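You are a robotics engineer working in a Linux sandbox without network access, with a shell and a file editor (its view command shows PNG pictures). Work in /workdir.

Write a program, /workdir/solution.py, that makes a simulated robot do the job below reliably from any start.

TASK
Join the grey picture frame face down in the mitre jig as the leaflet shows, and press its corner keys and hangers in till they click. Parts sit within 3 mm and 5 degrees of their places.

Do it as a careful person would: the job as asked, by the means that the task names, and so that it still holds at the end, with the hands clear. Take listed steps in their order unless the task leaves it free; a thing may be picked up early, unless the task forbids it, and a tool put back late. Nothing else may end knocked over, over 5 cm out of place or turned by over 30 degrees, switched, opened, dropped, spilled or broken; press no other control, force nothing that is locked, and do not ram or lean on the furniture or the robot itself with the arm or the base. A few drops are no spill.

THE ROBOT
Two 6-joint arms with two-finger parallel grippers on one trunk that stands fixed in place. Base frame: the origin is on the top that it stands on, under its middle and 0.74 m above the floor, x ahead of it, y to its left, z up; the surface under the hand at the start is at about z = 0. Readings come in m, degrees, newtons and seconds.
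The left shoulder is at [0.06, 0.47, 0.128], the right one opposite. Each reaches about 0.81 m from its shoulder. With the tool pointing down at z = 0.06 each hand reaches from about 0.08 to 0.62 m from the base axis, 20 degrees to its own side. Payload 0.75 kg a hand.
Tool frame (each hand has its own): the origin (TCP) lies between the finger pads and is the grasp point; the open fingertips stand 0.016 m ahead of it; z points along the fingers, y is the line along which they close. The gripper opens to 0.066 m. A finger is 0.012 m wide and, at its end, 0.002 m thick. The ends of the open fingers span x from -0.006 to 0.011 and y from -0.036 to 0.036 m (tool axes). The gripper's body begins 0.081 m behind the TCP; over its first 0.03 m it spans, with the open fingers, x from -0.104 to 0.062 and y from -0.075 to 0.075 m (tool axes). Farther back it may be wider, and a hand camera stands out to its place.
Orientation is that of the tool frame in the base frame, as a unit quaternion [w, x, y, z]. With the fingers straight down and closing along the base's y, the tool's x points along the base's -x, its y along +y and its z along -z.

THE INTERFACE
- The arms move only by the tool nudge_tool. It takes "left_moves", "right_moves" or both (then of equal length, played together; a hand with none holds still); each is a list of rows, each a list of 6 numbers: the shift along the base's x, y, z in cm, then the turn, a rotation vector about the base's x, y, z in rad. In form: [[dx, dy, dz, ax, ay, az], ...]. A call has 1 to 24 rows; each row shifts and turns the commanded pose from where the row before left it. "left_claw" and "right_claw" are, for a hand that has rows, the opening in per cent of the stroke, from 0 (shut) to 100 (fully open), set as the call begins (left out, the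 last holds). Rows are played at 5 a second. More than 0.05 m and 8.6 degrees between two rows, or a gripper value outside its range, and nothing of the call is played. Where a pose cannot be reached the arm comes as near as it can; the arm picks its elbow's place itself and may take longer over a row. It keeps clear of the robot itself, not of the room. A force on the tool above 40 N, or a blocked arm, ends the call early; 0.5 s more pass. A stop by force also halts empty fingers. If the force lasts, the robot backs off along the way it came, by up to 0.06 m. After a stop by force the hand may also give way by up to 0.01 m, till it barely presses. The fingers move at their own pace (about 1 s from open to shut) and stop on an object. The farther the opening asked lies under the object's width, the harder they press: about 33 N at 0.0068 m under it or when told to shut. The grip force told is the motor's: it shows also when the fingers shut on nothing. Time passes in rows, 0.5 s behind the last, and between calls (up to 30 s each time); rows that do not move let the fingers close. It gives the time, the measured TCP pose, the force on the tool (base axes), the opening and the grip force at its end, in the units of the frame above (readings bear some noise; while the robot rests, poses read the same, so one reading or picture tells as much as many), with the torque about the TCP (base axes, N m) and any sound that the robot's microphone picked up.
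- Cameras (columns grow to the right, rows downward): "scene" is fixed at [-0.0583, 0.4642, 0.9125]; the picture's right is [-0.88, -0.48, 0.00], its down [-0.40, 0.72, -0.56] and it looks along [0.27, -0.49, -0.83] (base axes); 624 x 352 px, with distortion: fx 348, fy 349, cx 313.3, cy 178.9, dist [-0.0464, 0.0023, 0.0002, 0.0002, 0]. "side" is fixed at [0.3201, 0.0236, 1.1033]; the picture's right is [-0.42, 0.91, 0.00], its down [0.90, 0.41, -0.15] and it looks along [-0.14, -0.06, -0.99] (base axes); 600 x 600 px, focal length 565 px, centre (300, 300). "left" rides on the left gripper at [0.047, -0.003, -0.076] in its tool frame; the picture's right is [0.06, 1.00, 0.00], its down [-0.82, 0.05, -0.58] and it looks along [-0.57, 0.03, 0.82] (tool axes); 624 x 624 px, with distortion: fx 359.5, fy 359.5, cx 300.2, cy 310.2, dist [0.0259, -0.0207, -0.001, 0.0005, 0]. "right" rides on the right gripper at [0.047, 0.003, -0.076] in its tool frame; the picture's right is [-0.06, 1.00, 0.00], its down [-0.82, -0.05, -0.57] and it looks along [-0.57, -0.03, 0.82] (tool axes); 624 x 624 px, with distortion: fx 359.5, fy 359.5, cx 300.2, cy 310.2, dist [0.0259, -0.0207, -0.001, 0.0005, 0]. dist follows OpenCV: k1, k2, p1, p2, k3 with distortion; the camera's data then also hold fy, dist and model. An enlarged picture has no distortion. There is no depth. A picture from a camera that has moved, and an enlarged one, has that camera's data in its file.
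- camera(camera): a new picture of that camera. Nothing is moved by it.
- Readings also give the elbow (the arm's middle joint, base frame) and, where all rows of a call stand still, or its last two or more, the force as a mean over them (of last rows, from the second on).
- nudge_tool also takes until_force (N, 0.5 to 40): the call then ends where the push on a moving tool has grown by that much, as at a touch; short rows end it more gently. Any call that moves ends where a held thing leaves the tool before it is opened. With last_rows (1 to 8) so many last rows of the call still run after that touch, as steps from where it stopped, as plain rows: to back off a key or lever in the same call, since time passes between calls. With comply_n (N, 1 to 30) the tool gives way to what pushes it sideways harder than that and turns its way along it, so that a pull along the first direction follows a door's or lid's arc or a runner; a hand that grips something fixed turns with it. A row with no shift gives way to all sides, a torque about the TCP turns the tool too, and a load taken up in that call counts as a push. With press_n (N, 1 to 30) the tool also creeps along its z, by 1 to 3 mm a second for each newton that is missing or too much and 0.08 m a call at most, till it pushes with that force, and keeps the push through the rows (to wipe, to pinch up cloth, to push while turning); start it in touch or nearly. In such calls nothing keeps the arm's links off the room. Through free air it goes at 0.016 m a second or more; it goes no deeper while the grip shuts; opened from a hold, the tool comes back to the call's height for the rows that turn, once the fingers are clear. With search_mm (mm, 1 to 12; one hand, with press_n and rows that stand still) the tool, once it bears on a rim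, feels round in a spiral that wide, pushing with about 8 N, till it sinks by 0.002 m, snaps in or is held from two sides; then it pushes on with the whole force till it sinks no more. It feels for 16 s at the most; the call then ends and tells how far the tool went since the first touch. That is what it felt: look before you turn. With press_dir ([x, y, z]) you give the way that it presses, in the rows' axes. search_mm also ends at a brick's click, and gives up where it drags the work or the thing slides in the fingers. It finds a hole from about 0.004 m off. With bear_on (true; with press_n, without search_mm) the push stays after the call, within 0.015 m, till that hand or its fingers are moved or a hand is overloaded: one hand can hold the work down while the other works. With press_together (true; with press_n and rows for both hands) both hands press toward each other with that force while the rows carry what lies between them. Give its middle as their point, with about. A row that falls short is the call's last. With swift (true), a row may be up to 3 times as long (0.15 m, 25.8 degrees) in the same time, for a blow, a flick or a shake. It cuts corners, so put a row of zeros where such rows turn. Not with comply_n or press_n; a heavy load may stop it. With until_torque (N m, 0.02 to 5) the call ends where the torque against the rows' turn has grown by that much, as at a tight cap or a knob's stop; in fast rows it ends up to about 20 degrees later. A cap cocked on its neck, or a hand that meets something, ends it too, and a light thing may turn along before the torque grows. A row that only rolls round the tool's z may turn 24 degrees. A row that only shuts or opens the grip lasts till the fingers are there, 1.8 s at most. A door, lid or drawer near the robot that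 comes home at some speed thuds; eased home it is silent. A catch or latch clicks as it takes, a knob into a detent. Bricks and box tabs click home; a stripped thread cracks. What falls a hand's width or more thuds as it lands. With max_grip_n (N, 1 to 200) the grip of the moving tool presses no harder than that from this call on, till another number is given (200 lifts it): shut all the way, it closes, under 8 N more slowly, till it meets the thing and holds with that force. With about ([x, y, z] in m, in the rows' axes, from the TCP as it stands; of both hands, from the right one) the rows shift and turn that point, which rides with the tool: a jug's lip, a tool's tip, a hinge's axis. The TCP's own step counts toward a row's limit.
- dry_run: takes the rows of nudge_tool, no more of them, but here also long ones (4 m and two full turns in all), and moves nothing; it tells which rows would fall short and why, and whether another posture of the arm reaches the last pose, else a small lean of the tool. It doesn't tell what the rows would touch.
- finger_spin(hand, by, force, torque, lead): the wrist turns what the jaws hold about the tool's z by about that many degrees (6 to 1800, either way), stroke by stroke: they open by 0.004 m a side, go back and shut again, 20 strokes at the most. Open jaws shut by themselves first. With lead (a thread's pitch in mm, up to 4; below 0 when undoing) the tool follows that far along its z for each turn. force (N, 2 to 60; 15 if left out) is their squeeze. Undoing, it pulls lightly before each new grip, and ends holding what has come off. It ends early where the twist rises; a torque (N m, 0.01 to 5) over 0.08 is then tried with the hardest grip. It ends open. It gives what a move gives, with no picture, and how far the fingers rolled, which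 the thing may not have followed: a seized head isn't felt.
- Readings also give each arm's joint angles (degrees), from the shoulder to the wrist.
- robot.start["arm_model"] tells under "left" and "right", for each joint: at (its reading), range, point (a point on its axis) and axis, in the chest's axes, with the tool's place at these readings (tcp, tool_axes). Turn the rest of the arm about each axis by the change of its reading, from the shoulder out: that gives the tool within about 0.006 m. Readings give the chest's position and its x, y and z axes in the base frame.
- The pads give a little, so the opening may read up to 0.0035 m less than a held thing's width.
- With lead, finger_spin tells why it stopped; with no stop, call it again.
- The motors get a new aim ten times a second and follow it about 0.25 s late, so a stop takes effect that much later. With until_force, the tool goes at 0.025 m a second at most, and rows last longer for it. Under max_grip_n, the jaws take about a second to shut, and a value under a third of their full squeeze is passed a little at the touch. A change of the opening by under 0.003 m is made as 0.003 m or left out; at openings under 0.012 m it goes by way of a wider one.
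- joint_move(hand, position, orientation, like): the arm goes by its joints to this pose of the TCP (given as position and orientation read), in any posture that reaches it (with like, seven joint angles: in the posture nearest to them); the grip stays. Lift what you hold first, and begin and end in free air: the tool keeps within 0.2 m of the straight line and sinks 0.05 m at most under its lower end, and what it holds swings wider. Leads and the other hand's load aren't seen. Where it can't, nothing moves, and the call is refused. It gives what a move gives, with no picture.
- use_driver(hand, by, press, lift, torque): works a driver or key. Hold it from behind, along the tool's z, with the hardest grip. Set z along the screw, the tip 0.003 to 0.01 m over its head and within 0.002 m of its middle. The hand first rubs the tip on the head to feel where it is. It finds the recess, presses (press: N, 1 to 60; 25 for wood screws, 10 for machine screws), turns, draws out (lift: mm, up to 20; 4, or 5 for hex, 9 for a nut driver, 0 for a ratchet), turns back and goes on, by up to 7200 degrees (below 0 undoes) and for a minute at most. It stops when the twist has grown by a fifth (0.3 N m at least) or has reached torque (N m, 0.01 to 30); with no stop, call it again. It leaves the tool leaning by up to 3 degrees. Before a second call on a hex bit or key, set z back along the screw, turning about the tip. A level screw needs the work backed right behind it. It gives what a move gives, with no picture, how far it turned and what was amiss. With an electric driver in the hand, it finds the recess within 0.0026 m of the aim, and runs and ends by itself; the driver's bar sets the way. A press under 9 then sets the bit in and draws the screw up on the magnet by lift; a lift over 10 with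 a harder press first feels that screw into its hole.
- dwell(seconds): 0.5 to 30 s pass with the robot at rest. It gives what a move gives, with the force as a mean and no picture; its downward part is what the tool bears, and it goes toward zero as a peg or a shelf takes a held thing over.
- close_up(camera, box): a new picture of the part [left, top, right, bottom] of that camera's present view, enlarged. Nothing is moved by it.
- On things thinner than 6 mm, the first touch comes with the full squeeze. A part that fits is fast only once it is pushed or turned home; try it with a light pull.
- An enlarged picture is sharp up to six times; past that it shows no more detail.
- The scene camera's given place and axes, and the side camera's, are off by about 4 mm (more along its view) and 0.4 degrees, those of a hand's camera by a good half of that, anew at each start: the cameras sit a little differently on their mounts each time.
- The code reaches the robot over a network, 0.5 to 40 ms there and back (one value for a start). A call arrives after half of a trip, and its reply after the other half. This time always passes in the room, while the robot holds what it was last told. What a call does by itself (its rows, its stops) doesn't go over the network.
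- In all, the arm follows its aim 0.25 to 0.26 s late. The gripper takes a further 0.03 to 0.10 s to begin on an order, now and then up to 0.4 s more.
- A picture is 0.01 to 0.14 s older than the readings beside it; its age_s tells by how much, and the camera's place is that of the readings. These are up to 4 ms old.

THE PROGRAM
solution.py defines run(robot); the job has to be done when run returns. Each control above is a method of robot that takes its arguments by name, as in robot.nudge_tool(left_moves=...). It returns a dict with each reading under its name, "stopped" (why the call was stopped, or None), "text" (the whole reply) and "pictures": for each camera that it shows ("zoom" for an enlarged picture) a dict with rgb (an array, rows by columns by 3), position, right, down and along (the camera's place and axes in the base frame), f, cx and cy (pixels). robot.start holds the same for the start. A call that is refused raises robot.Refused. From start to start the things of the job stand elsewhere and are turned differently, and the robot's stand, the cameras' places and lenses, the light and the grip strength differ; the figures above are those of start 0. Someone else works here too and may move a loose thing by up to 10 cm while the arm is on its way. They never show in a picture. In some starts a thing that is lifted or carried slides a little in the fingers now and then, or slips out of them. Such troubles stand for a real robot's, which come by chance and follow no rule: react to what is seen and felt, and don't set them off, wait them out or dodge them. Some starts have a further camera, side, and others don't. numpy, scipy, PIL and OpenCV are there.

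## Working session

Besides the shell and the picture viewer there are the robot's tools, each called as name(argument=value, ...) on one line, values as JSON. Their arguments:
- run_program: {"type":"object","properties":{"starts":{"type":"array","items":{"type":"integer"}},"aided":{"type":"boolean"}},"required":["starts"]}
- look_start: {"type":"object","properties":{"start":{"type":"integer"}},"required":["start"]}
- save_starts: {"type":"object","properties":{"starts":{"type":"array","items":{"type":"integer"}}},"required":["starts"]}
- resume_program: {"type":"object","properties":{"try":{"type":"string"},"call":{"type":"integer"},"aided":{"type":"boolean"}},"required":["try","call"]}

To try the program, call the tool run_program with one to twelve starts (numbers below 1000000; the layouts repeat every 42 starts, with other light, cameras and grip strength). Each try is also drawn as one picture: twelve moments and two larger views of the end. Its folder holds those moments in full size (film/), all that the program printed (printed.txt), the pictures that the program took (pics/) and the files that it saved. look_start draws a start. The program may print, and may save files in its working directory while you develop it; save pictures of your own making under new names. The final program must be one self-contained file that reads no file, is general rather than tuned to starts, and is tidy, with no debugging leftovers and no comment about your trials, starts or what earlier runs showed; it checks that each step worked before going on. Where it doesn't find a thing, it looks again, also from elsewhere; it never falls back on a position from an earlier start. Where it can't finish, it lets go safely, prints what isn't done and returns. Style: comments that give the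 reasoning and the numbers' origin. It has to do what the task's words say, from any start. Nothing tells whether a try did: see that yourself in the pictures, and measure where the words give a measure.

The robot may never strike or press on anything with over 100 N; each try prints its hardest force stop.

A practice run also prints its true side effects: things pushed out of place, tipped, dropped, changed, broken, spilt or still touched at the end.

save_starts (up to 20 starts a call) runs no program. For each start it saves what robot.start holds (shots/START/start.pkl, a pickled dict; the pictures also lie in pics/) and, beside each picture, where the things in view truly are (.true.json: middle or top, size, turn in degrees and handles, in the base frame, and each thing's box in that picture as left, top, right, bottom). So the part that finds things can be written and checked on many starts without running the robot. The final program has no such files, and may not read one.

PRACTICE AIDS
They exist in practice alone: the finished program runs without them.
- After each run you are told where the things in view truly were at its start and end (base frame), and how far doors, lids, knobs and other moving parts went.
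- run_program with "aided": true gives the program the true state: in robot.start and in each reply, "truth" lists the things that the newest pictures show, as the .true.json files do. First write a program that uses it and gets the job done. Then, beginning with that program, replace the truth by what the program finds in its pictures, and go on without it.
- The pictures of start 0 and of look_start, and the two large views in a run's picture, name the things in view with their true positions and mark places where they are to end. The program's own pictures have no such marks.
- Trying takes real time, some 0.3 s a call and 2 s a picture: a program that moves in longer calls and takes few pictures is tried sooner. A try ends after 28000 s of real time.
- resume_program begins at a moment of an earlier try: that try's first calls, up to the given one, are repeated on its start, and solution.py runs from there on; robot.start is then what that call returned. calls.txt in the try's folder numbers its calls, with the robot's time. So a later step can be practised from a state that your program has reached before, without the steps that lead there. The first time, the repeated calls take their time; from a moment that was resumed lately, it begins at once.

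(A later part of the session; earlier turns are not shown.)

```bash
cd /workdir; cat src/50_arm.py src/70_planning.py
```

```text
# ----------------------------------------------------------------------------- moving an arm

# The hand pointing straight down, with its camera towards the robot.
DOWN = np.diag([-1.0, 1.0, -1.0])
HAND = np.eye(4)


class Arm:
    """One arm. Friction leaves each joint a dead band, which every move takes up beforehand."""

    # How far the shoulder, the elbow and two wrist joints hang under their aims for each m of leverage,
    # fitted to where long moves end.
    DROOP = np.array([2.9, 1.0, 4.0, 4.0]) * DEG
    SUBSETS = np.array(list(itertools.product((1, 0), repeat=6))[:-1])

    def __init__(self, robot, side, calibration):
        self.robot, self.side, self.calibration = robot, side, calibration
        self.chain = calibration.chains[side]
        self.tips = inv(MOUNTS[side]) @ TIP  # the hand's frame in the camera's
        self.slack = np.zeros(6)  # how far each joint's aim lies beyond where it stands
        self.load = None  # the part in the fingers
        self.table = None  # the table top's tones in this arm's camera
        self.clicked = False
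        self.read(robot.start)

    def read(self, reply):
        w, *axis = reply[self.side + "_orientation"]
        self.q = self.chain.joints(pose(reply[self.side + "_position"], Rotation.from_quat([*axis, w]).as_matrix()))
        self.opening = reply[self.side + "_opening"]
        self.force = np.array(reply[self.side + "_contact_force"])

    def camera(self, q=None):
        return self.calibration.camera(self.side, self.q if q is None else q)

    def hand(self, q=None):
        return self.camera(q) @ self.tips

    def joints(self, hand):
        return self.calibration.joints(self.side, hand @ inv(self.tips))

    def view(self, picture):
        """The picture as a view from where the arm now stands, with the fingers blanked out."""
        view = View(picture)
        view.arm, view.q, view.pose, view.table = self, self.q, self.camera(), self.table
        view.valid[view.silhouette([solid * MM for solid in fingers(self.opening)], self.tips, 5)] = 0
        return view

    def find_fingers(self, pictures):
        """Measures where the open fingers stand in front of the camera.

        Taking each pixel's brightest over several pictures leaves them dark on a light ground."""
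        view = View(dict(pictures[0], rgb=np.max([picture["rgb"] for picture in pictures], axis=0)))
        wedges = Shape(fingers(self.opening)[::2], 1)
        view.valid *= view.silhouette([wedges.points[wedges.points[:, 2] > -32 * MM]], self.tips, 15)
        dark = np.clip((self.table[0] - 0.5 - view.tones[..., 0]) * 2, 0, 1)
        fit = fit_edges(view, wedges, self.tips, spread(3, 0.3, inv(self.tips)), mask=cv2.GaussianBlur(dark, (0, 0), 1))
        say('    fingers', self.side, '%.2f' % fit.score, difference(fit.T, self.tips) / np.r_[[MM] * 3, [DEG] * 3])  #DBG
        self.tips = fit.T

    def jacobian(self, local):
        """The change of the frame local (given in the hand's frame) for a turn of each joint."""
        now = self.hand() @ local
        return np.array([difference(T @ local, now) for T in self.hand(self.q + 1e-5 * np.eye(6))]).T / 1e-5

    def band(self, q):
        """Half of each joint's dead band, measured by small moves; the shoulder's grows with its load."""
        return np.array([0.19, 0.55 + 1.3 * self.chain.leverage(q)[0], 0.3, 0.14, 0.2, 0.16]) * DEG

    def play(self, aims, opening=None):
        """Plays the joint aims as rows, then two still rows, in which the joints creep to rest."""
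        rows, aims = [], np.array(aims)
        poses = self.chain.forward(aims - self.chain.leverage(aims) * self.DROOP @ np.eye(6)[1:5])
        for A, B in zip(poses, poses[1:]):
            row = np.r_[100 * (B - A)[:3, 3], rotvec(B[:3, :3] @ A[:3, :3].T)]
            count = 1 + int(max(norm(row[:3]) / 4.5, norm(row[3:]) / (8 * DEG)))
            rows += [(row / count).tolist()] * count
        rows += [[0.0] * 6] * 2
        claw = {} if opening is None else {self.side + "_claw": float(np.clip(100 * opening / STROKE, 0, 100))}
        for first in range(0, len(rows), 24):
            reply = self.robot.nudge_tool(**{self.side + "_moves": rows[first:first + 24]}, **claw)
            self.read(reply)
            self.clicked |= any(sound in str(reply.get("heard")) for sound in ("snap", "click"))
            hear(reply)  #DBG
            if reply["stopped"]:
                self.slack = np.zeros(6)
                raise Trouble(f"the {self.side} arm was stopped: {reply['stopped']}")

    def drive(self, path, opening=None, learn=0.5):
        """Takes the joints along a path, each with the lead that gets it over its dead band.

        The share learn of the miss is put down to a shift of the bands, which is given; the rest is chance."""
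        start, band = self.q, self.band(path[-1])
        aims, lead = [start + self.slack], np.clip(self.slack, -band, band)
        for last, goal in zip([start, *path], path):
            lead = np.where(abs(goal - last) > 0.01 * DEG, np.sign(goal - last) * band, lead)
            aims.append(goal + lead)
        self.play(aims, opening)
        shift = learn * (path[-1] - self.q)
        self.slack = aims[-1] - self.q - shift
        return shift

    def grip(self, opening):
        start = self.q
        self.play([start], opening)
        for _ in range(4):
            before = self.opening
            self.play([start])
            if abs(self.opening - before) < 0.2 * MM:
                break
        self.slack = self.slack + start - self.q

    def settle(self, local, goal, tolerance, tries=8, learn=0.5):
        """Brings the frame local (in the hand's frame) to goal, within six tolerances (mm, degrees).

        Each aim is some 0.4 mm and 0.1 degrees off by chance, which a joint left in its dead band doesn't
        follow, so each step uses the joints that promise the least error. If the aim runs 8 mm (10 N)
        ahead of the hand, something is in the way and the push is taken back. Gives the error left."""
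        scale, pushed = np.r_[[MM] * 3, [DEG] * 3], np.zeros(6)
        for attempt in range(tries + 1):
            error = difference(goal, self.hand() @ local) / scale
            J = self.jacobian(local) / scale[:, None]
            say('      settle', attempt, error, '%.1f' % norm(J[:3] @ pushed), self.force)  #DBG
            if norm(J[:3] @ pushed) > 8:
                self.slack = self.slack + pushed
                self.drive([self.q], learn=0)
                break
            if (abs(error) < tolerance).all() or attempt == tries:
                break
            chance = np.c_[np.linalg.inv(self.jacobian(HAND)) * scale * np.repeat([0.4, 0.1], 3), 0.12 * np.diag(self.band(self.q))]
            J, wanted = J / np.c_[tolerance] * self.SUBSETS[:, None], error / tolerance
            steps = np.linalg.pinv(J) @ wanted * self.SUBSETS
            cost = norm((J @ steps[..., None])[..., 0] - wanted) ** 2 + ((J @ chance) ** 2).sum((1, 2))
            step = steps[cost.argmin()] if norm(error[:3]) < 12 else self.joints(goal @ inv(local)) - self.q
            pushed += self.drive([self.q + step], learn=learn)
        return error

    def lift(self, height):
        steps = np.linspace(0, height, 2 + int(height / (10 * MM)))[1:]
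        self.drive(self.joints(shifted(self.hand(), np.outer(steps, Z))))

    def press(self):
        """Pushes straight down till it clicks, or with 35 N: a push fit takes up to 25 N and the joints'
        friction the rest. The soft arm adds 1 to 3 N for each mm that its aim goes lower.

        Tells whether the full force was reached."""
        self.clicked, start = False, self.hand()
        self.drive([self.joints(shifted(start, -3 * MM * Z))], learn=0)
        aim = self.q + self.slack
        down = self.joints(shifted(self.hand(), -3 * MM * Z)) - self.joints(self.hand())
        try:
            while not self.clicked and self.force[2] < 35 and (start - self.hand())[2, 3] < 16 * MM:
                self.play([aim, aim := aim + down])
                say('      press', (self.hand() - start)[:3, 3] / MM, self.force, self.clicked)  #DBG
        except Trouble:
            return True
        firm = self.force[2] >= 35
        self.play([aim, self.q])
        self.slack = np.zeros(6)
        return firm

    def points(self, opening):
        """Points all over the hand and what it holds."""
        held = [apply(self.load.T, self.load.shape.corners), apply(self.load.T, self.load.shape.points[::4])] \
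            if self.load else []
        return np.vstack([*hand_points(opening), *held])

    def travel(self, goal, relief, opening=None):
        """Straight up, over the relief with 20 mm to spare, and straight down to the hand pose goal."""
        end = self.joints(goal)
        way = self.hand(np.linspace(self.q, end, 30))
        length = norm(np.diff(way[:, :3, 3], axis=0)).sum()
        turn = sum(angle(inv(A) @ B) for A, B in zip(way, way[1:]))
        way = self.hand(np.linspace(self.q, end, 2 + int(max(length / (30 * MM), turn / (6.5 * DEG)))))
        points = np.vstack([self.points(self.opening), *hand_points(opening or self.opening)])
        heights = way[:, 2, 3] - np.minimum(relief.clearance(way, points, 20) - 20 * MM, 0)
        heights = np.minimum(np.maximum.accumulate(heights), np.maximum.accumulate(heights[::-1])[::-1])
        rise, fall = heights[0] - way[0, 2, 3], heights[-1] - way[-1, 2, 3]
        if rise > MM:
            self.lift(rise)
        over = shifted(way, np.outer(heights - way[:, 2, 3], Z))[1:]
        down = [shifted(goal, Z * h) for h in np.linspace(fall, 0, 2 + int(fall / (15 * MM)))[1:] if fall > MM]
        self.drive(self.joints(np.array([*over, *down])), opening, 0.8)

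    def viewpoint(self, point, distance, relief, avoid=()):
        """A hand pose that shows point between the open fingers, from as near overhead as is easy.

        It keeps away from the camera poses in avoid. Gives its cost too."""
        outward = unit((point - self.chain.shoulder) * [1, 1, 0])
        R = (about(np.cross(outward, Z), np.radians([0, 15, 30, 45]))[:, None, None]
             @ about(Z, np.radians(np.arange(0, 360, 20)))[:, None]
             @ about(Y, np.radians([-10, 5, 20])) @ DOWN).reshape(-1, 3, 3)
        sight = unit(self.tips[:3, 3] - 0.01 * Y)
        hands = pose(point - R @ apply(inv(self.tips), sight * distance), R)
        q = self.joints(hands)
        slant = np.arccos(-(R @ self.tips[:3, :3].T @ sight)[:, 2])
        cost = self.chain.strain(q) + (slant / (25 * DEG)) ** 2 + 0.15 * norm(q - self.q) + 0.1 * q[:, 5] ** 2
        cost[relief.clearance(hands, self.points(STROKE), 20) < 20 * MM] = np.inf
        for camera in avoid:
            other = camera @ self.tips
            apart = norm((hands - other)[:, :3, 3]) / 0.1 + norm((hands - other)[:, :3, 1])
            cost += 2 * np.exp(-apart ** 2)
        return hands[np.argmin(cost)], cost.min()


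# ----------------------------------------------------------------------------- choosing grasps

def holds(places, leans):
    """Hand poses at places whose y is the line of closing: leaning about that line, either way round."""
    return np.array([place @ pose(rotation=about(Y, lean * DEG) @ about(Z, turn) @ DOWN)
                     for place in places for lean in leans for turn in (0, np.pi)])


# For each kind: the width between the jaws, and the hand's poses in the part's frame.
# A moulding is taken low enough to catch the lip of its rebate, a key across either arm, and a
# hanger by its ends: one that lies on its side comes upright as the hand leans the other way.
GRASPS = {LENGTHS: (28 * MM, holds([placed(x, 0, -13) for x in (0, -20, 20, -50, 50)], range(-30, 31, 15))),
          KEYS: (14 * MM, holds([placed(28, 7, 3.5), placed(7, 28, 3.5, 90)], range(-30, 31, 15))),
          HANGERS: (42 * MM, holds([placed(0, 0, 4.2, 90)], range(0, 360, 5)))}
# A fitting is pressed with a fingertip over each pin: the opening for that, and the hand's poses.
PRESSES = {KEYS: (33.5 * MM, holds([placed(19.5, 19.5, 9, 45)], range(-20, 21, 10))),
           HANGERS: (30.5 * MM, holds([placed(0, 0, 8.3, 90)], range(-20, 21, 10)))}
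# How much wider than the part the jaws open: by choice, and where there is little room.
WIDE, NARROW = 16 * MM, 8 * MM


def effort(bench, relief, hands, opening):
    """For each arm and hand pose, a cost for leaning, for a strained posture and for little room."""
    slant = np.arccos(np.clip(-hands[:, 2, 2], -1, 1))
    cost = np.full((len(bench.arms), len(hands)), np.inf)
    upright = slant < 56 * DEG
    cost[:, upright] = [2 * arm.chain.strain(arm.joints(hands[upright])) for arm in bench.arms]
    cost += (slant / (35 * DEG)) ** 2
    tips, rest = hand_points(opening)
    possible = np.flatnonzero(np.isfinite(cost).any(0))
    for index in np.array_split(possible, 1 + len(possible) // 2000):
        # A fingertip that may brush something is a poor choice, but sometimes the only one.
        for margin, penalty in (6, 0.6), (2, 3), (0, 12):
            cost[:, index] += penalty * np.clip(-relief.clearance(hands[index], tips, margin) / (2 * MM), 0, 1)
        # Level with the leaflet and behind it stand low things that have nothing to do with the job.
        points = apply(hands[index], rest)
        below = np.maximum(relief.under(points, 8), 25 * MM * (points[..., 0] > bench.fixed[-1][1][0, 3]))
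        room = (points[..., 2] - below).min(-1)
        cost[:, index] += np.where(room > 4 * MM, (8 * MM / np.maximum(room, MM)) ** 2, np.inf)
    return cost


def resting_places(bench, relief, kind, shape):
    """Level, free places round the jig where a part can be put down to be taken anew."""
    spots = apply(bench.jig.T, np.multiply(box(range(-160, 81, 40), range(-340, 341, 40), [0]), MM))
    for roll, yaw in itertools.product((90, -90) if kind is HANGERS else (0,), range(0, 360, 30)):
        R = about(X, roll * DEG)
        corners = (shape.corners - shape.middle) @ R.T
        x, y = (np.linspace(-half, half, 2 + int(half / (4 * MM))) for half in corners.max(0)[:2] + 10 * MM)
        heights = relief.under(spots[:, None] + np.array(box(x, y, [0])) @ about(Z, yaw * DEG).T, 4)
        level = np.ptp(heights, axis=1) < 0.5 * MM
        R = about(Z, yaw * DEG) @ R
        yield from pose(spots[level] + np.outer(heights[level, 0] - corners[:, 2].min(), Z) - R @ shape.middle, R)


class Route:
    """The easiest way for a part to one of the goals: directly, or put down in between for another
    grasp or for the other arm."""

    RELAY = 4  # the cost of one more pick and place

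    def __init__(self, bench, kind, shape, goals):
        self.bench, (self.width, self.grasps) = bench, GRASPS[kind]
        self.relief = bench.relief()
        self.places = np.array([*goals, *resting_places(bench, self.relief, kind, shape)])
        table = effort(bench, self.relief, (self.places[:, None] @ self.grasps).reshape(-1, 4, 4), self.width + NARROW)
        table = table.reshape(len(bench.arms), len(self.places), -1)
        # A long part held off its middle swings, and so does one held by a leaning hand.
        self.hold = (kind is LENGTHS) * (self.grasps[:, 0, 3] / (35 * MM)) ** 2
        self.left = np.where(np.arange(len(self.places)) < len(goals), 0, np.inf)
        for _ in range(4):
            self.onward = (table + self.left[:, None]).min(1) + self.hold
            self.left = np.minimum(self.left, (table + self.onward[:, None]).min((0, 2)) + self.RELAY)

    def start(self, part, failed, chosen=None):
        """The cost of the whole way, and the numbers of the arm, the grasp and the opening to begin with.

        It shuns hand poses that have failed, and stays with what was chosen unless that is clearly worse."""
        hands, relief = part.T @ self.grasps, self.bench.relief(but=part)
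        cost = np.stack([effort(self.bench, relief, hands, self.width + room) + self.onward + extra
                         for room, extra in ((WIDE, 0), (NARROW, 1.2))], -1)
        for hand in failed:
            cost += 5 * np.exp(-(norm((hands - hand)[:, :3, 3]) / 0.015) ** 2
                               - (norm((hands - hand)[:, :3, 0]) / 0.4) ** 2)[:, None]
        if chosen:
            cost[chosen] -= 1
        return cost.min(), np.unravel_index(cost.argmin(), cost.shape)

    def end(self, arm):
        """The number of the place to which the part goes, held as it now is."""
        cost = effort(self.bench, self.relief, self.places @ inv(arm.load.T), self.width + NARROW)
        cost = cost[self.bench.arms.index(arm)] + self.left
        if not np.isfinite(cost.min()):
            raise Trouble(f"there is no place for the {arm.load.kind.name} as it is held")
        return cost.argmin()
```

```bash
cd /workdir; cat src/60_bench.py src/30_vision.py
```

```text
# ----------------------------------------------------------------------------- what stands where

class Kind:
    """How to search for one sort of thing.

    height (mm) is that of the plane on which its outline is drawn; attitudes are the ways that it can
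    rest, as rotation vectors in degrees; doubt is how far (mm, degrees) a guess may be off."""

    def __init__(self, name, colour, height, shapes, yaws, doubt, attitudes=(0 * X,)):
        self.name, self.colour, self.height, self.shapes, self.doubt = name, colour, height * MM, shapes, doubt
        self.attitudes = [rot(turn * DEG) for turn in attitudes]
        self.rests = [(shape, pose(-(R @ shape.middle) * [1, 1, 0], R)) for shape in shapes
                      for R in (about(Z, yaw * DEG) @ attitude for yaw in yaws for attitude in self.attitudes)]


SQUARE = range(-28, 29, 4)
JIGS = Kind("jig", "orange", 25, [JIG], SQUARE, (10, 4))
BOARDS = Kind("board", "wood", 6, [MOULDING_BOARD, FITTINGS_BOARD], SQUARE, (10, 4))
LENGTHS = Kind("moulding", "grey", 20, [MOULDINGS[1][1], MOULDINGS[3][1]], range(0, 360, 5), ((4, 4, 4), (1.5, 1.5, 3)))
# A key that isn't in holes rests on its pins and its corner, tipped by 18 degrees.
KEYS = Kind("corner key", "white", 18, [KEY], range(0, 360, 15), ((4, 4, 5), (14, 14, 12)), (18 * unit(X - Y), 0 * X))
HANGERS = Kind("hanger", "brass", 10, [HANGER], range(0, 360, 15), ((4, 4, 4), (10, 6, 10)), (90 * X, 180 * X, 0 * X))


class Thing:
    """Something on the table at the pose T; for a part in the fingers, T is in the hand's frame."""

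    def __init__(self, kind, shape, T, cov=None):
        self.kind, self.shape, self.T, self.cov = kind, shape, T, cov
        self.view = None  # the picture in which it was last measured
        self.anchor = None  # for a part that sits in the jig: its pose in the jig's frame

    @property
    def middle(self):
        return apply(self.T, self.shape.middle)

    def resting(self):
        """The poses within 25 degrees in which it would rest on a level surface, the nearest first."""
        ups = [self.T[:3, :3] @ (side * R[2])
               for R in self.kind.attitudes for side in ((1,) if abs(R[2, 2]) > 0.5 else (1, -1))]
        return [pose(self.middle, rot(np.cross(up, Z) / np.sinc(np.arccos(min(up[2], 1)) / np.pi)) @ self.T[:3, :3])
                @ pose(-self.shape.middle) for up in sorted(ups, key=lambda up: -up[2]) if up[2] > np.cos(25 * DEG)]


def level_doubt(shape, T, doubt):
    """The covariance of a pose that is unsure along and about the room's axes, at the shape's middle."""
    return spread(*map(np.asarray, doubt), pose(shape.middle, T[:3, :3].T))


class Bench:
    """All that is known of the things on the table, kept up to date from the hands' cameras."""

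    def __init__(self, robot):
        self.robot = robot
        self.calibration = Calibration({side: Chain(robot.start, side) for side in MOUNTS})
        self.arms = [Arm(robot, side, self.calibration) for side in MOUNTS]
        self.landmarks, self.parts = [], []
        self.hints = []  # parts that were glimpsed, but not well enough to be sure of them
        # Until the leaflet is found, all the room that it might take up is kept clear.
        self.fixed = [(STANDS, np.eye(4)), *((LEAFLET, placed(420, y, 0)) for y in (-200, 200))]

    @property
    def jig(self):
        return next((thing for thing in self.landmarks if thing.kind is JIGS), None)

    def relief(self, but=None):
        return Relief([*self.fixed, *((t.shape, t.T) for t in self.landmarks + self.parts if t is not but)])

    def covers(self, view, but=None):
        """What may hide a thing, in the camera's frame."""
        back, arm = inv(view.pose), view.arm
        return [(t.shape, arm.tips @ t.T if t is arm.load else back @ t.T)
                for t in (*self.landmarks, *self.parts, arm.load) if t and t is not but]

    def calibrate(self, view):
        """Corrects the arm's errors by the landmarks in the picture."""
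        calibration, side = self.calibration, view.arm.side
        calibration.move(side, view.q)
        for landmark in self.landmarks:
            view.pose = view.arm.camera(view.q)
            expected = calibration.expect(side, view.q, landmark)
            fit = fit_edges(view, landmark.shape, *expected[:2], self.covers(view, landmark),
                            view.mask(landmark.kind.colour))
            say('    landmark', landmark.kind.name, '%.2f %d' % (fit.score, fit.count), difference(fit.T, expected[0]) / np.r_[[MM] * 3, [DEG] * 3])  #DBG
            if fit.score > 0.5:
                calibration.correct(expected, fit)
        view.pose = view.arm.camera(view.q)
        for landmark in self.landmarks:
            landmark.T = calibration.landmark(landmark)

    def measure(self, view, thing, cov):
        """Fits a thing to the picture, resting flat if it can be; the fit also tells how its colour
        matches and how much of it is seen."""
        covers, mask, back = self.covers(view, thing), view.mask(thing.kind.colour), inv(view.pose)
        flat = np.linalg.inv(np.linalg.inv(cov) + np.linalg.inv(level_doubt(thing.shape, thing.T, (99, (0.4, 0.4, 99)))))
        tries = [(0, back @ T, flat, *how) for T in thing.resting() for how in ((mask, 99), (None, 4))]
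        if thing.anchor is None:
            tries.append((0.1, back @ thing.T, cov + level_doubt(thing.shape, thing.T, (0, (3, 3, 0))), mask, 99))
        fit = best_fit(view, thing.shape, covers, tries)
        fit.match, fit.share = outline_match(view, thing.shape, fit.T, thing.kind.colour, covers)
        return fit

    def discover(self, view, kind):
        """Gives the things of a kind that the picture may show where nothing of their colour is known."""
        free = view.valid.astype(np.float32)
        known = [(t.shape, t.T) for t in self.landmarks + self.parts if t.kind is kind]
        for shape, T in known + self.fixed * (kind.colour != "wood"):
            free[view.silhouette(shape.solids, inv(view.pose) @ T, 4)] = 0
        misses = itertools.count()
        for _ in range(6):
            rivals = []
            for shape, T in guesses(view, kind.colour, kind.height, kind.rests, free):
                thing = Thing(kind, shape, T)
                if not rivals or norm(thing.middle - rivals[0].middle) < 0.4 * shape.radius and all(
                        shape is not other.shape or angle(inv(T) @ other.T) > 22 * DEG for other in rivals):
                    rivals.append(thing)
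                if len(rivals) == 2 + 2 * len(kind.attitudes):
                    break
            if not rivals:
                return
            relief = self.relief()
            for thing in rivals:
                if kind not in (JIGS, BOARDS):
                    thing.T = shifted(thing.T, -Z * relief.clearance(thing.T, thing.shape.points, 0))
                thing.fit = self.measure(view, thing, level_doubt(thing.shape, thing.T, kind.doubt))
            best = max(rivals, key=lambda t: (t.fit.score + t.fit.match - 0.6) * t.fit.count ** 0.25)
            for shape, T in (best.shape, best.fit.T), (rivals[0].shape, inv(view.pose) @ rivals[0].T):
                free[view.silhouette(shape.solids, T, 3)] = 0
            best.T, best.cov = view.pose @ best.fit.T, best.fit.cov
            say('    found', kind.name, best.middle / MM, ' '.join('%.2f/%.2f/%.2f%s' % (t.fit.score, t.fit.match, t.fit.share, '*' * (t is best)) for t in rivals))  #DBG
            if best.fit.score + best.fit.match > 0.9:
                yield best
            elif next(misses):
                return

    def find_landmarks(self, view):
        for kind in JIGS, BOARDS:
            missing = [shape for shape in kind.shapes if all(shape is not t.shape for t in self.landmarks)]
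            for thing in itertools.islice(self.discover(view, kind), len(missing)):
                if thing.shape in missing and thing.fit.score > 0.55 and min(thing.fit.match, thing.fit.share) > 0.5:
                    missing.remove(thing.shape)
                    self.calibration.add(thing, thing.T)
                    thing.T = self.calibration.landmark(thing)
                    self.landmarks.append(thing)
                    self.calibrate(view)

    def find_leaflet(self, views):
        """It leans, so it has no footprint to match; its edges are tried at each place in all pictures."""
        places = pose(GRID[175:265:2, 195:425:3].reshape(-1, 3), about(Z, np.radians([[-3], [0], [3]]))).reshape(-1, 4, 4)
        edge, score = LEAFLET.points[::11], 0
        for view in views:
            signed = (2 * view.mask("white") - 1) * view.valid
            for step in 4 * MM, 12 * MM:
                inside, outside = (sample(signed, view.project(apply(inv(view.pose) @ places, edge + way)))
                                   for way in np.multiply.outer((step, -step), unit(LEAFLET.middle - edge)))
                score += np.minimum(inside, -outside).clip(0).sum(1)
        say('    leaflet', places[score.argmax(), :2, 3] / MM, score.max())  #DBG
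        if score.max() > 25:
            self.fixed[1:] = [(LEAFLET, places[score.argmax()])]

    def track(self, view):
        """Refits the known parts, forgets those that have gone, and looks for new ones."""
        for part in list(self.parts):
            if part.anchor is not None:
                part.T, doubt = self.jig.T @ part.anchor, (1.2, 0.4 if part.kind is LENGTHS else 2)
                part.cov = np.zeros((6, 6))
            else:
                # The arms' errors differ the more, the farther apart two pictures are taken.
                way = difference(view.pose, part.view.pose)
                doubt = np.multiply(min(1 + 15 * norm(way[:3]) + 3 * norm(way[3:]), 4), (1, 0.5))
            covers = self.covers(view, part)
            if outline_match(view, part.shape, inv(view.pose) @ part.T, part.kind.colour, covers)[1] > 0.15:
                fit = self.measure(view, part, part.cov + level_doubt(part.shape, part.T, doubt))
                say('    track', part.kind.name, 'A' * (part.anchor is not None), part.middle / MM, '%.2f/%.2f/%.2f' % (fit.score, fit.match, fit.share), difference(view.pose @ fit.T, part.T) / np.r_[[MM] * 3, [DEG] * 3])  #DBG
                if fit.score > 0.5 and fit.match > 0.3 - (part.anchor is not None):
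                    part.T, part.cov, part.view = view.pose @ fit.T, fit.cov, view
                elif fit.share > 0.4 and fit.score + fit.match < 0.75:
                    say('  FORGET', part.kind.name, part.middle / MM, '%.2f/%.2f/%.2f' % (fit.score, fit.match, fit.share))  #DBG
                    self.forget(part)
        for kind in () if view.arm.load else (LENGTHS, KEYS, HANGERS):
            for part in self.discover(view, kind):
                shape = identify(view, part.shape, part.fit.T) if kind is LENGTHS else part.shape
                if shape and part.fit.score > 0.55 and part.fit.match > 0.45 and part.fit.share > 0.7:
                    part.shape, part.view = shape, view
                    self.parts = [p for p in self.parts if kind is not LENGTHS or p.shape is not shape] + [part]
                else:
                    self.hints.append(part)

    def forget(self, part):
        self.parts.remove(part)
        self.hints.append(part)

    def picture(self, arm):
        return self.robot.camera(camera=arm.side)["pictures"][arm.side]

    def look(self, arm):
        snapshot(self, arm)  #DBG
        view = arm.view(self.picture(arm))
        if arm.load:
            self.measure_load(view)
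        self.calibrate(view)
        self.track(view)
        debug(self, view)  #DBG
        return view

    def measure_load(self, view):
        """The jaws square a part up along their y, but it may slide and swing between them."""
        arm, load = view.arm, view.arm.load
        mask = view.mask(load.kind.colour)
        fit = best_fit(view, load.shape, self.covers(view, load), [
            (handicap, arm.tips @ load.T, spread(*np.array(doubt), inv(load.T)), *how) for handicap, doubt, *how in (
                (0, [(1, 0.5, 1), (1, 1.5, 1)], None, 3), (0.03, [(2, 1, 2), (1.5, 1.5, 1.5)], None, 7),
                (0.06, [(4, 1, 4), (2, 1, 2)], mask, 99), (0.12, [(3, 1, 3), (3, 7, 3)], mask, 99),
                (0.2, [(10, 1, 8), (5, 18, 5)], mask, 99))])
        say('    load %.2f %d' % (fit.score, fit.count), difference(inv(arm.tips) @ fit.T, load.T) / np.r_[[MM] * 3, [DEG] * 3])  #DBG
        if fit.score > 0.5:
            load.T = inv(arm.tips) @ fit.T
        return fit.score > 0.5


# ----------------------------------------------------------------------------- pictures

# Brightness, red over green and green over blue. Taken of logarithms, a shadow only shifts the
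# first, and a colour cast only shifts the other two.
TONES = np.float32([[1 / 3, 1 / 3, 1 / 3], [1, -1, 0], [0, 1, -1]])

# The least and the greatest tones of each colour, less those of the table top in the same camera.
COLOURS = {"orange": ((-1.6, 0.38, -9), (9, 9, 9)),
           "wood": ((-1.3, 0.035, 0.02), (9, 0.3, 9)),
           "grey": ((-1.5, -0.135, -0.22), (9, -0.06, -0.11)),
           "white": ((-0.9, -0.06, -0.15), (9, 0.02, -0.055)),
           "brass": ((-2.2, 0.01, 0.45), (9, 0.44, 9))}


class View:
    """A picture, freed of lens distortion."""

    def __init__(self, picture):
        rgb = picture["rgb"]
        self.f = picture["f"]
        self.centre = np.array([picture["cx"], picture["cy"]]) - 0.5
        self.valid = np.ones(rgb.shape[:2], np.uint8)
        if "dist" in picture:
            given, wanted = (np.array([[self.f, 0, self.centre[0]], [0, fy, self.centre[1]], [0, 0, 1]])
                             for fy in (picture["fy"], self.f))
            maps = cv2.initUndistortRectifyMap(given, np.asarray(picture["dist"]), None, wanted,
                                               rgb.shape[1::-1], cv2.CV_32FC1)
            rgb = cv2.remap(rgb, *maps, cv2.INTER_CUBIC, borderMode=cv2.BORDER_REPLICATE)
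            self.valid = cv2.remap(self.valid, *maps, cv2.INTER_NEAREST)
        self.rgb = rgb
        axes = np.array([picture["right"], picture["down"], picture["along"]]).T
        self.pose = pose(picture["position"], Rotation.from_matrix(axes).as_matrix())
        self.soft = cv2.GaussianBlur(rgb.astype(np.float32), (0, 0), 0.7) + 8
        self.tones = cv2.transform(np.log(self.soft), TONES)
        self.table, self.masks = None, {}

    def mask(self, colour):
        """From 0 to 1, how surely each pixel has the colour."""
        if colour not in self.masks:
            tones = cv2.GaussianBlur(self.tones, (0, 0), 0.8) - self.table
            least, most = np.float32(COLOURS[colour])
            inside = (np.minimum(tones - least, most - tones) / np.float32([0.3, 0.03, 0.04])).min(2)
            self.masks[colour] = cv2.GaussianBlur(np.clip(inside + 0.5, 0, 1), (0, 0), 0.8)
        return self.masks[colour]

    def project(self, points):
        """Pixels of points given in the camera's frame."""
        return np.clip(points[..., :2] / np.maximum(points[..., 2:], 1e-3) * self.f + self.centre, -2e4, 2e4)

    def rays(self, pixels):
        flat = (np.asarray(pixels, float) - self.centre) / self.f
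        return np.concatenate([flat, np.ones_like(flat[..., :1])], -1)

    def shows(self, pixels):
        return sample(self.valid, np.r_[pixels, [(0, 0)]][:, None], cv2.INTER_NEAREST)[:-1, 0] > 0

    def silhouette(self, solids, T, grow=0):
        """The pixels covered by convex solids that stand at T in the camera's frame."""
        image = np.zeros_like(self.valid)
        for corners in solids:
            points = apply(T, corners)
            points = points[points[:, 2] > 0.005]
            if len(points) > 2:
                outline = cv2.convexHull((self.project(points) * 8).round().astype(np.int32))
                cv2.fillConvexPoly(image, outline, 1, shift=3)
        return cv2.dilate(image, np.ones((2 * grow + 1,) * 2)) > 0


def sample(image, pixels, how=cv2.INTER_LINEAR, border=cv2.BORDER_CONSTANT):
    return cv2.remap(image, pixels.astype(np.float32), None, how, borderMode=border)


def visible_edges(view, shape, T, covers=(), outline=False):
    """The edge points of shape, at T in the camera's frame, that the picture should show.

    Gives their numbers, their pixels, and the edges' normals in the picture, pointing outward."""
    index, across = shape.edges(inv(T)[:3, 3], outline)
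    points = apply(T, shape.points[index])
    seen = (points[:, 2] > 0.02) & view.shows(view.project(points))
    # Drawn 4 mm nearer, the points aren't hidden by what they rest on if the pose is a little off.
    for other, place in covers:
        back = inv(place)
        seen[seen] = ~other.hides(back[:3, 3], apply(back, (points - 4 * MM * unit(points))[seen]))
    index, across = index[seen], across[seen]
    pixels, ahead, outside = (view.project(apply(T, shape.points[index] + 1e-5 * step))
                              for step in (0, shape.tangents[index], across))
    normals = unit((ahead - pixels)[:, ::-1] * [1, -1] + 1e-12)
    normals *= np.where((normals * (outside - pixels)).sum(1) < 0, -1, 1)[:, None]
    return index, pixels, normals


def edge_candidates(view, pixels, normals, rim, reach, mask):
    """Offsets and weights of the picture's edges along each normal.

    On a hole's rim only steps into the dark count; elsewhere, with a mask, only steps out of it."""
    steps = np.arange(-reach - 1, reach + 2, dtype=float)
    line = pixels[:, None] + steps[:, None] * normals[:, None]
    sideways = (normals[:, ::-1] * [1, -1])[:, None]

    def along(image):
        return sum(sample(image, line + s * sideways, border=cv2.BORDER_REPLICATE) for s in (-1.5, 0, 1.5)) / 3
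    profile = along(view.soft)
    change = (np.gradient(profile, axis=1) / profile) @ TONES.T
    # Hue counts double: shadows have none. 0.012 a pixel is about three times the grain.
    strength = np.sqrt(change ** 2 @ np.float32([1, 4, 4])) / 0.012
    strength[rim] = np.maximum(-change[rim, :, 0], 0) / 0.03
    # An edge lies where the plain values change fastest, not their logarithms.
    steep = strength * profile.mean(2)
    if mask is not None:
        steep[~rim] = strength[~rim] = np.maximum(-np.gradient(along(mask), axis=1), 0)[~rim] / 0.02
    before, here, after, strength = steep[:, :-2], steep[:, 1:-1], steep[:, 2:], strength[:, 1:-1]
    peak = (here > before) & (here >= after) & (strength > 1)
    peak &= sample(view.valid, line[:, 1:-1], cv2.INTER_NEAREST) > 0
    offsets = steps[1:-1] + 0.5 * (after - before) / np.maximum(2 * here - before - after, 1e-6) * peak
    weights = peak * strength ** 2 / (strength ** 2 + 9)
    best = np.argsort(-weights, axis=1)[:, :6]
    return np.take_along_axis(offsets, best, 1), np.take_along_axis(weights, best, 1)


class Fit:
    """A shape's pose in the camera's frame, its covariance, and how well the edges agree."""

    def __init__(self, T, cov, score=0.0, count=0):
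        self.T, self.cov, self.score, self.count = T, cov, score, count


def edge_motion(view, T, points, normals):
    """How many pixels each edge point moves along its normal for a small change of the pose T."""
    inside = apply(T, points)
    pull = np.c_[normals, -(normals * inside[:, :2]).sum(1) / inside[:, 2]] * view.f / inside[:, 2:]
    pull = pull @ T[:3, :3]
    return np.c_[pull, np.cross(points, pull)]


def fit_edges(view, shape, prior, cov, covers=(), mask=None, widest=99):
    """Moves shape from its prior pose onto the picture's edges.

    Each point looks for its edge in a band as wide as the prior is unsure of it, and the bands
    narrow down to a pixel. While they are wide, only the holes and the colour mask's outline are used."""
    T, stiffness = prior, np.linalg.inv(cov)
    index, _, normals = visible_edges(view, shape, T, covers)
    if len(index) < 8:
        return Fit(T, cov)
    J = edge_motion(view, T, shape.points[index], normals)
    unsure = np.sqrt(((J @ cov) * J).sum(1).mean())
    widest = np.clip(unsure, 2, widest)
    for band in np.geomspace(widest, 0.5, 2 + int(1.5 * np.log2(widest))):
        coarse = mask is not None and band > 2
        index, pixels, normals = visible_edges(view, shape, T, covers, coarse)
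        if len(index) < 8:
            return Fit(T, cov)
        J = edge_motion(view, T, shape.points[index], normals)
        width = np.hypot(0.9, band * np.sqrt(((J @ cov) * J).sum(1)) / unsure)
        offsets, weights = edge_candidates(view, pixels, normals, shape.rim[index],
                                           int(min(2.5 * width.max() + 2, 90)), mask if coarse else None)
        # Neighbouring points err alike, so all of them count as some sixty independent ones.
        share = 1 / apply(T, shape.points[index])[:, 2]
        share /= share.sum()
        trust = share * min(len(index), 60) / (0.25 + 0.1 * width ** 2)
        away, change = difference(T, prior), np.zeros(6)
        for _ in range(8):
            match = weights * np.exp(-0.5 * ((offsets - (J @ change)[:, None]) / width[:, None]) ** 2)
            total = match.sum(1) + 1e-9
            goal = (match * offsets).sum(1) / total
            weighted = J.T * (trust * total / (total + 0.15))
            info = weighted @ J
            change = np.linalg.solve(info + stiffness, weighted @ goal - stiffness @ away)
        T = T @ motion(change)
    return Fit(T, np.linalg.inv(info + stiffness), share @ match.max(1), len(index))


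def best_fit(view, shape, covers, tries):
    """Fits from several beginnings (handicap, prior, covariance, mask, widest band), the likeliest first.

    Highlights and dark faces can mislead a free fit, so it has to win by its handicap."""
    fits = []
    for handicap, prior, cov, mask, widest in tries:
        if fits and max(fit.score for _, fit in fits) > 0.85 - handicap:
            break
        fit = fit_edges(view, shape, prior, cov, covers, mask, widest)
        fits.append((fit.score - handicap, fit))
    say('     tries', ' '.join('%.2f' % fit.score for _, fit in fits))  #DBG
    return max(fits, key=lambda pair: pair[0])[1]
```

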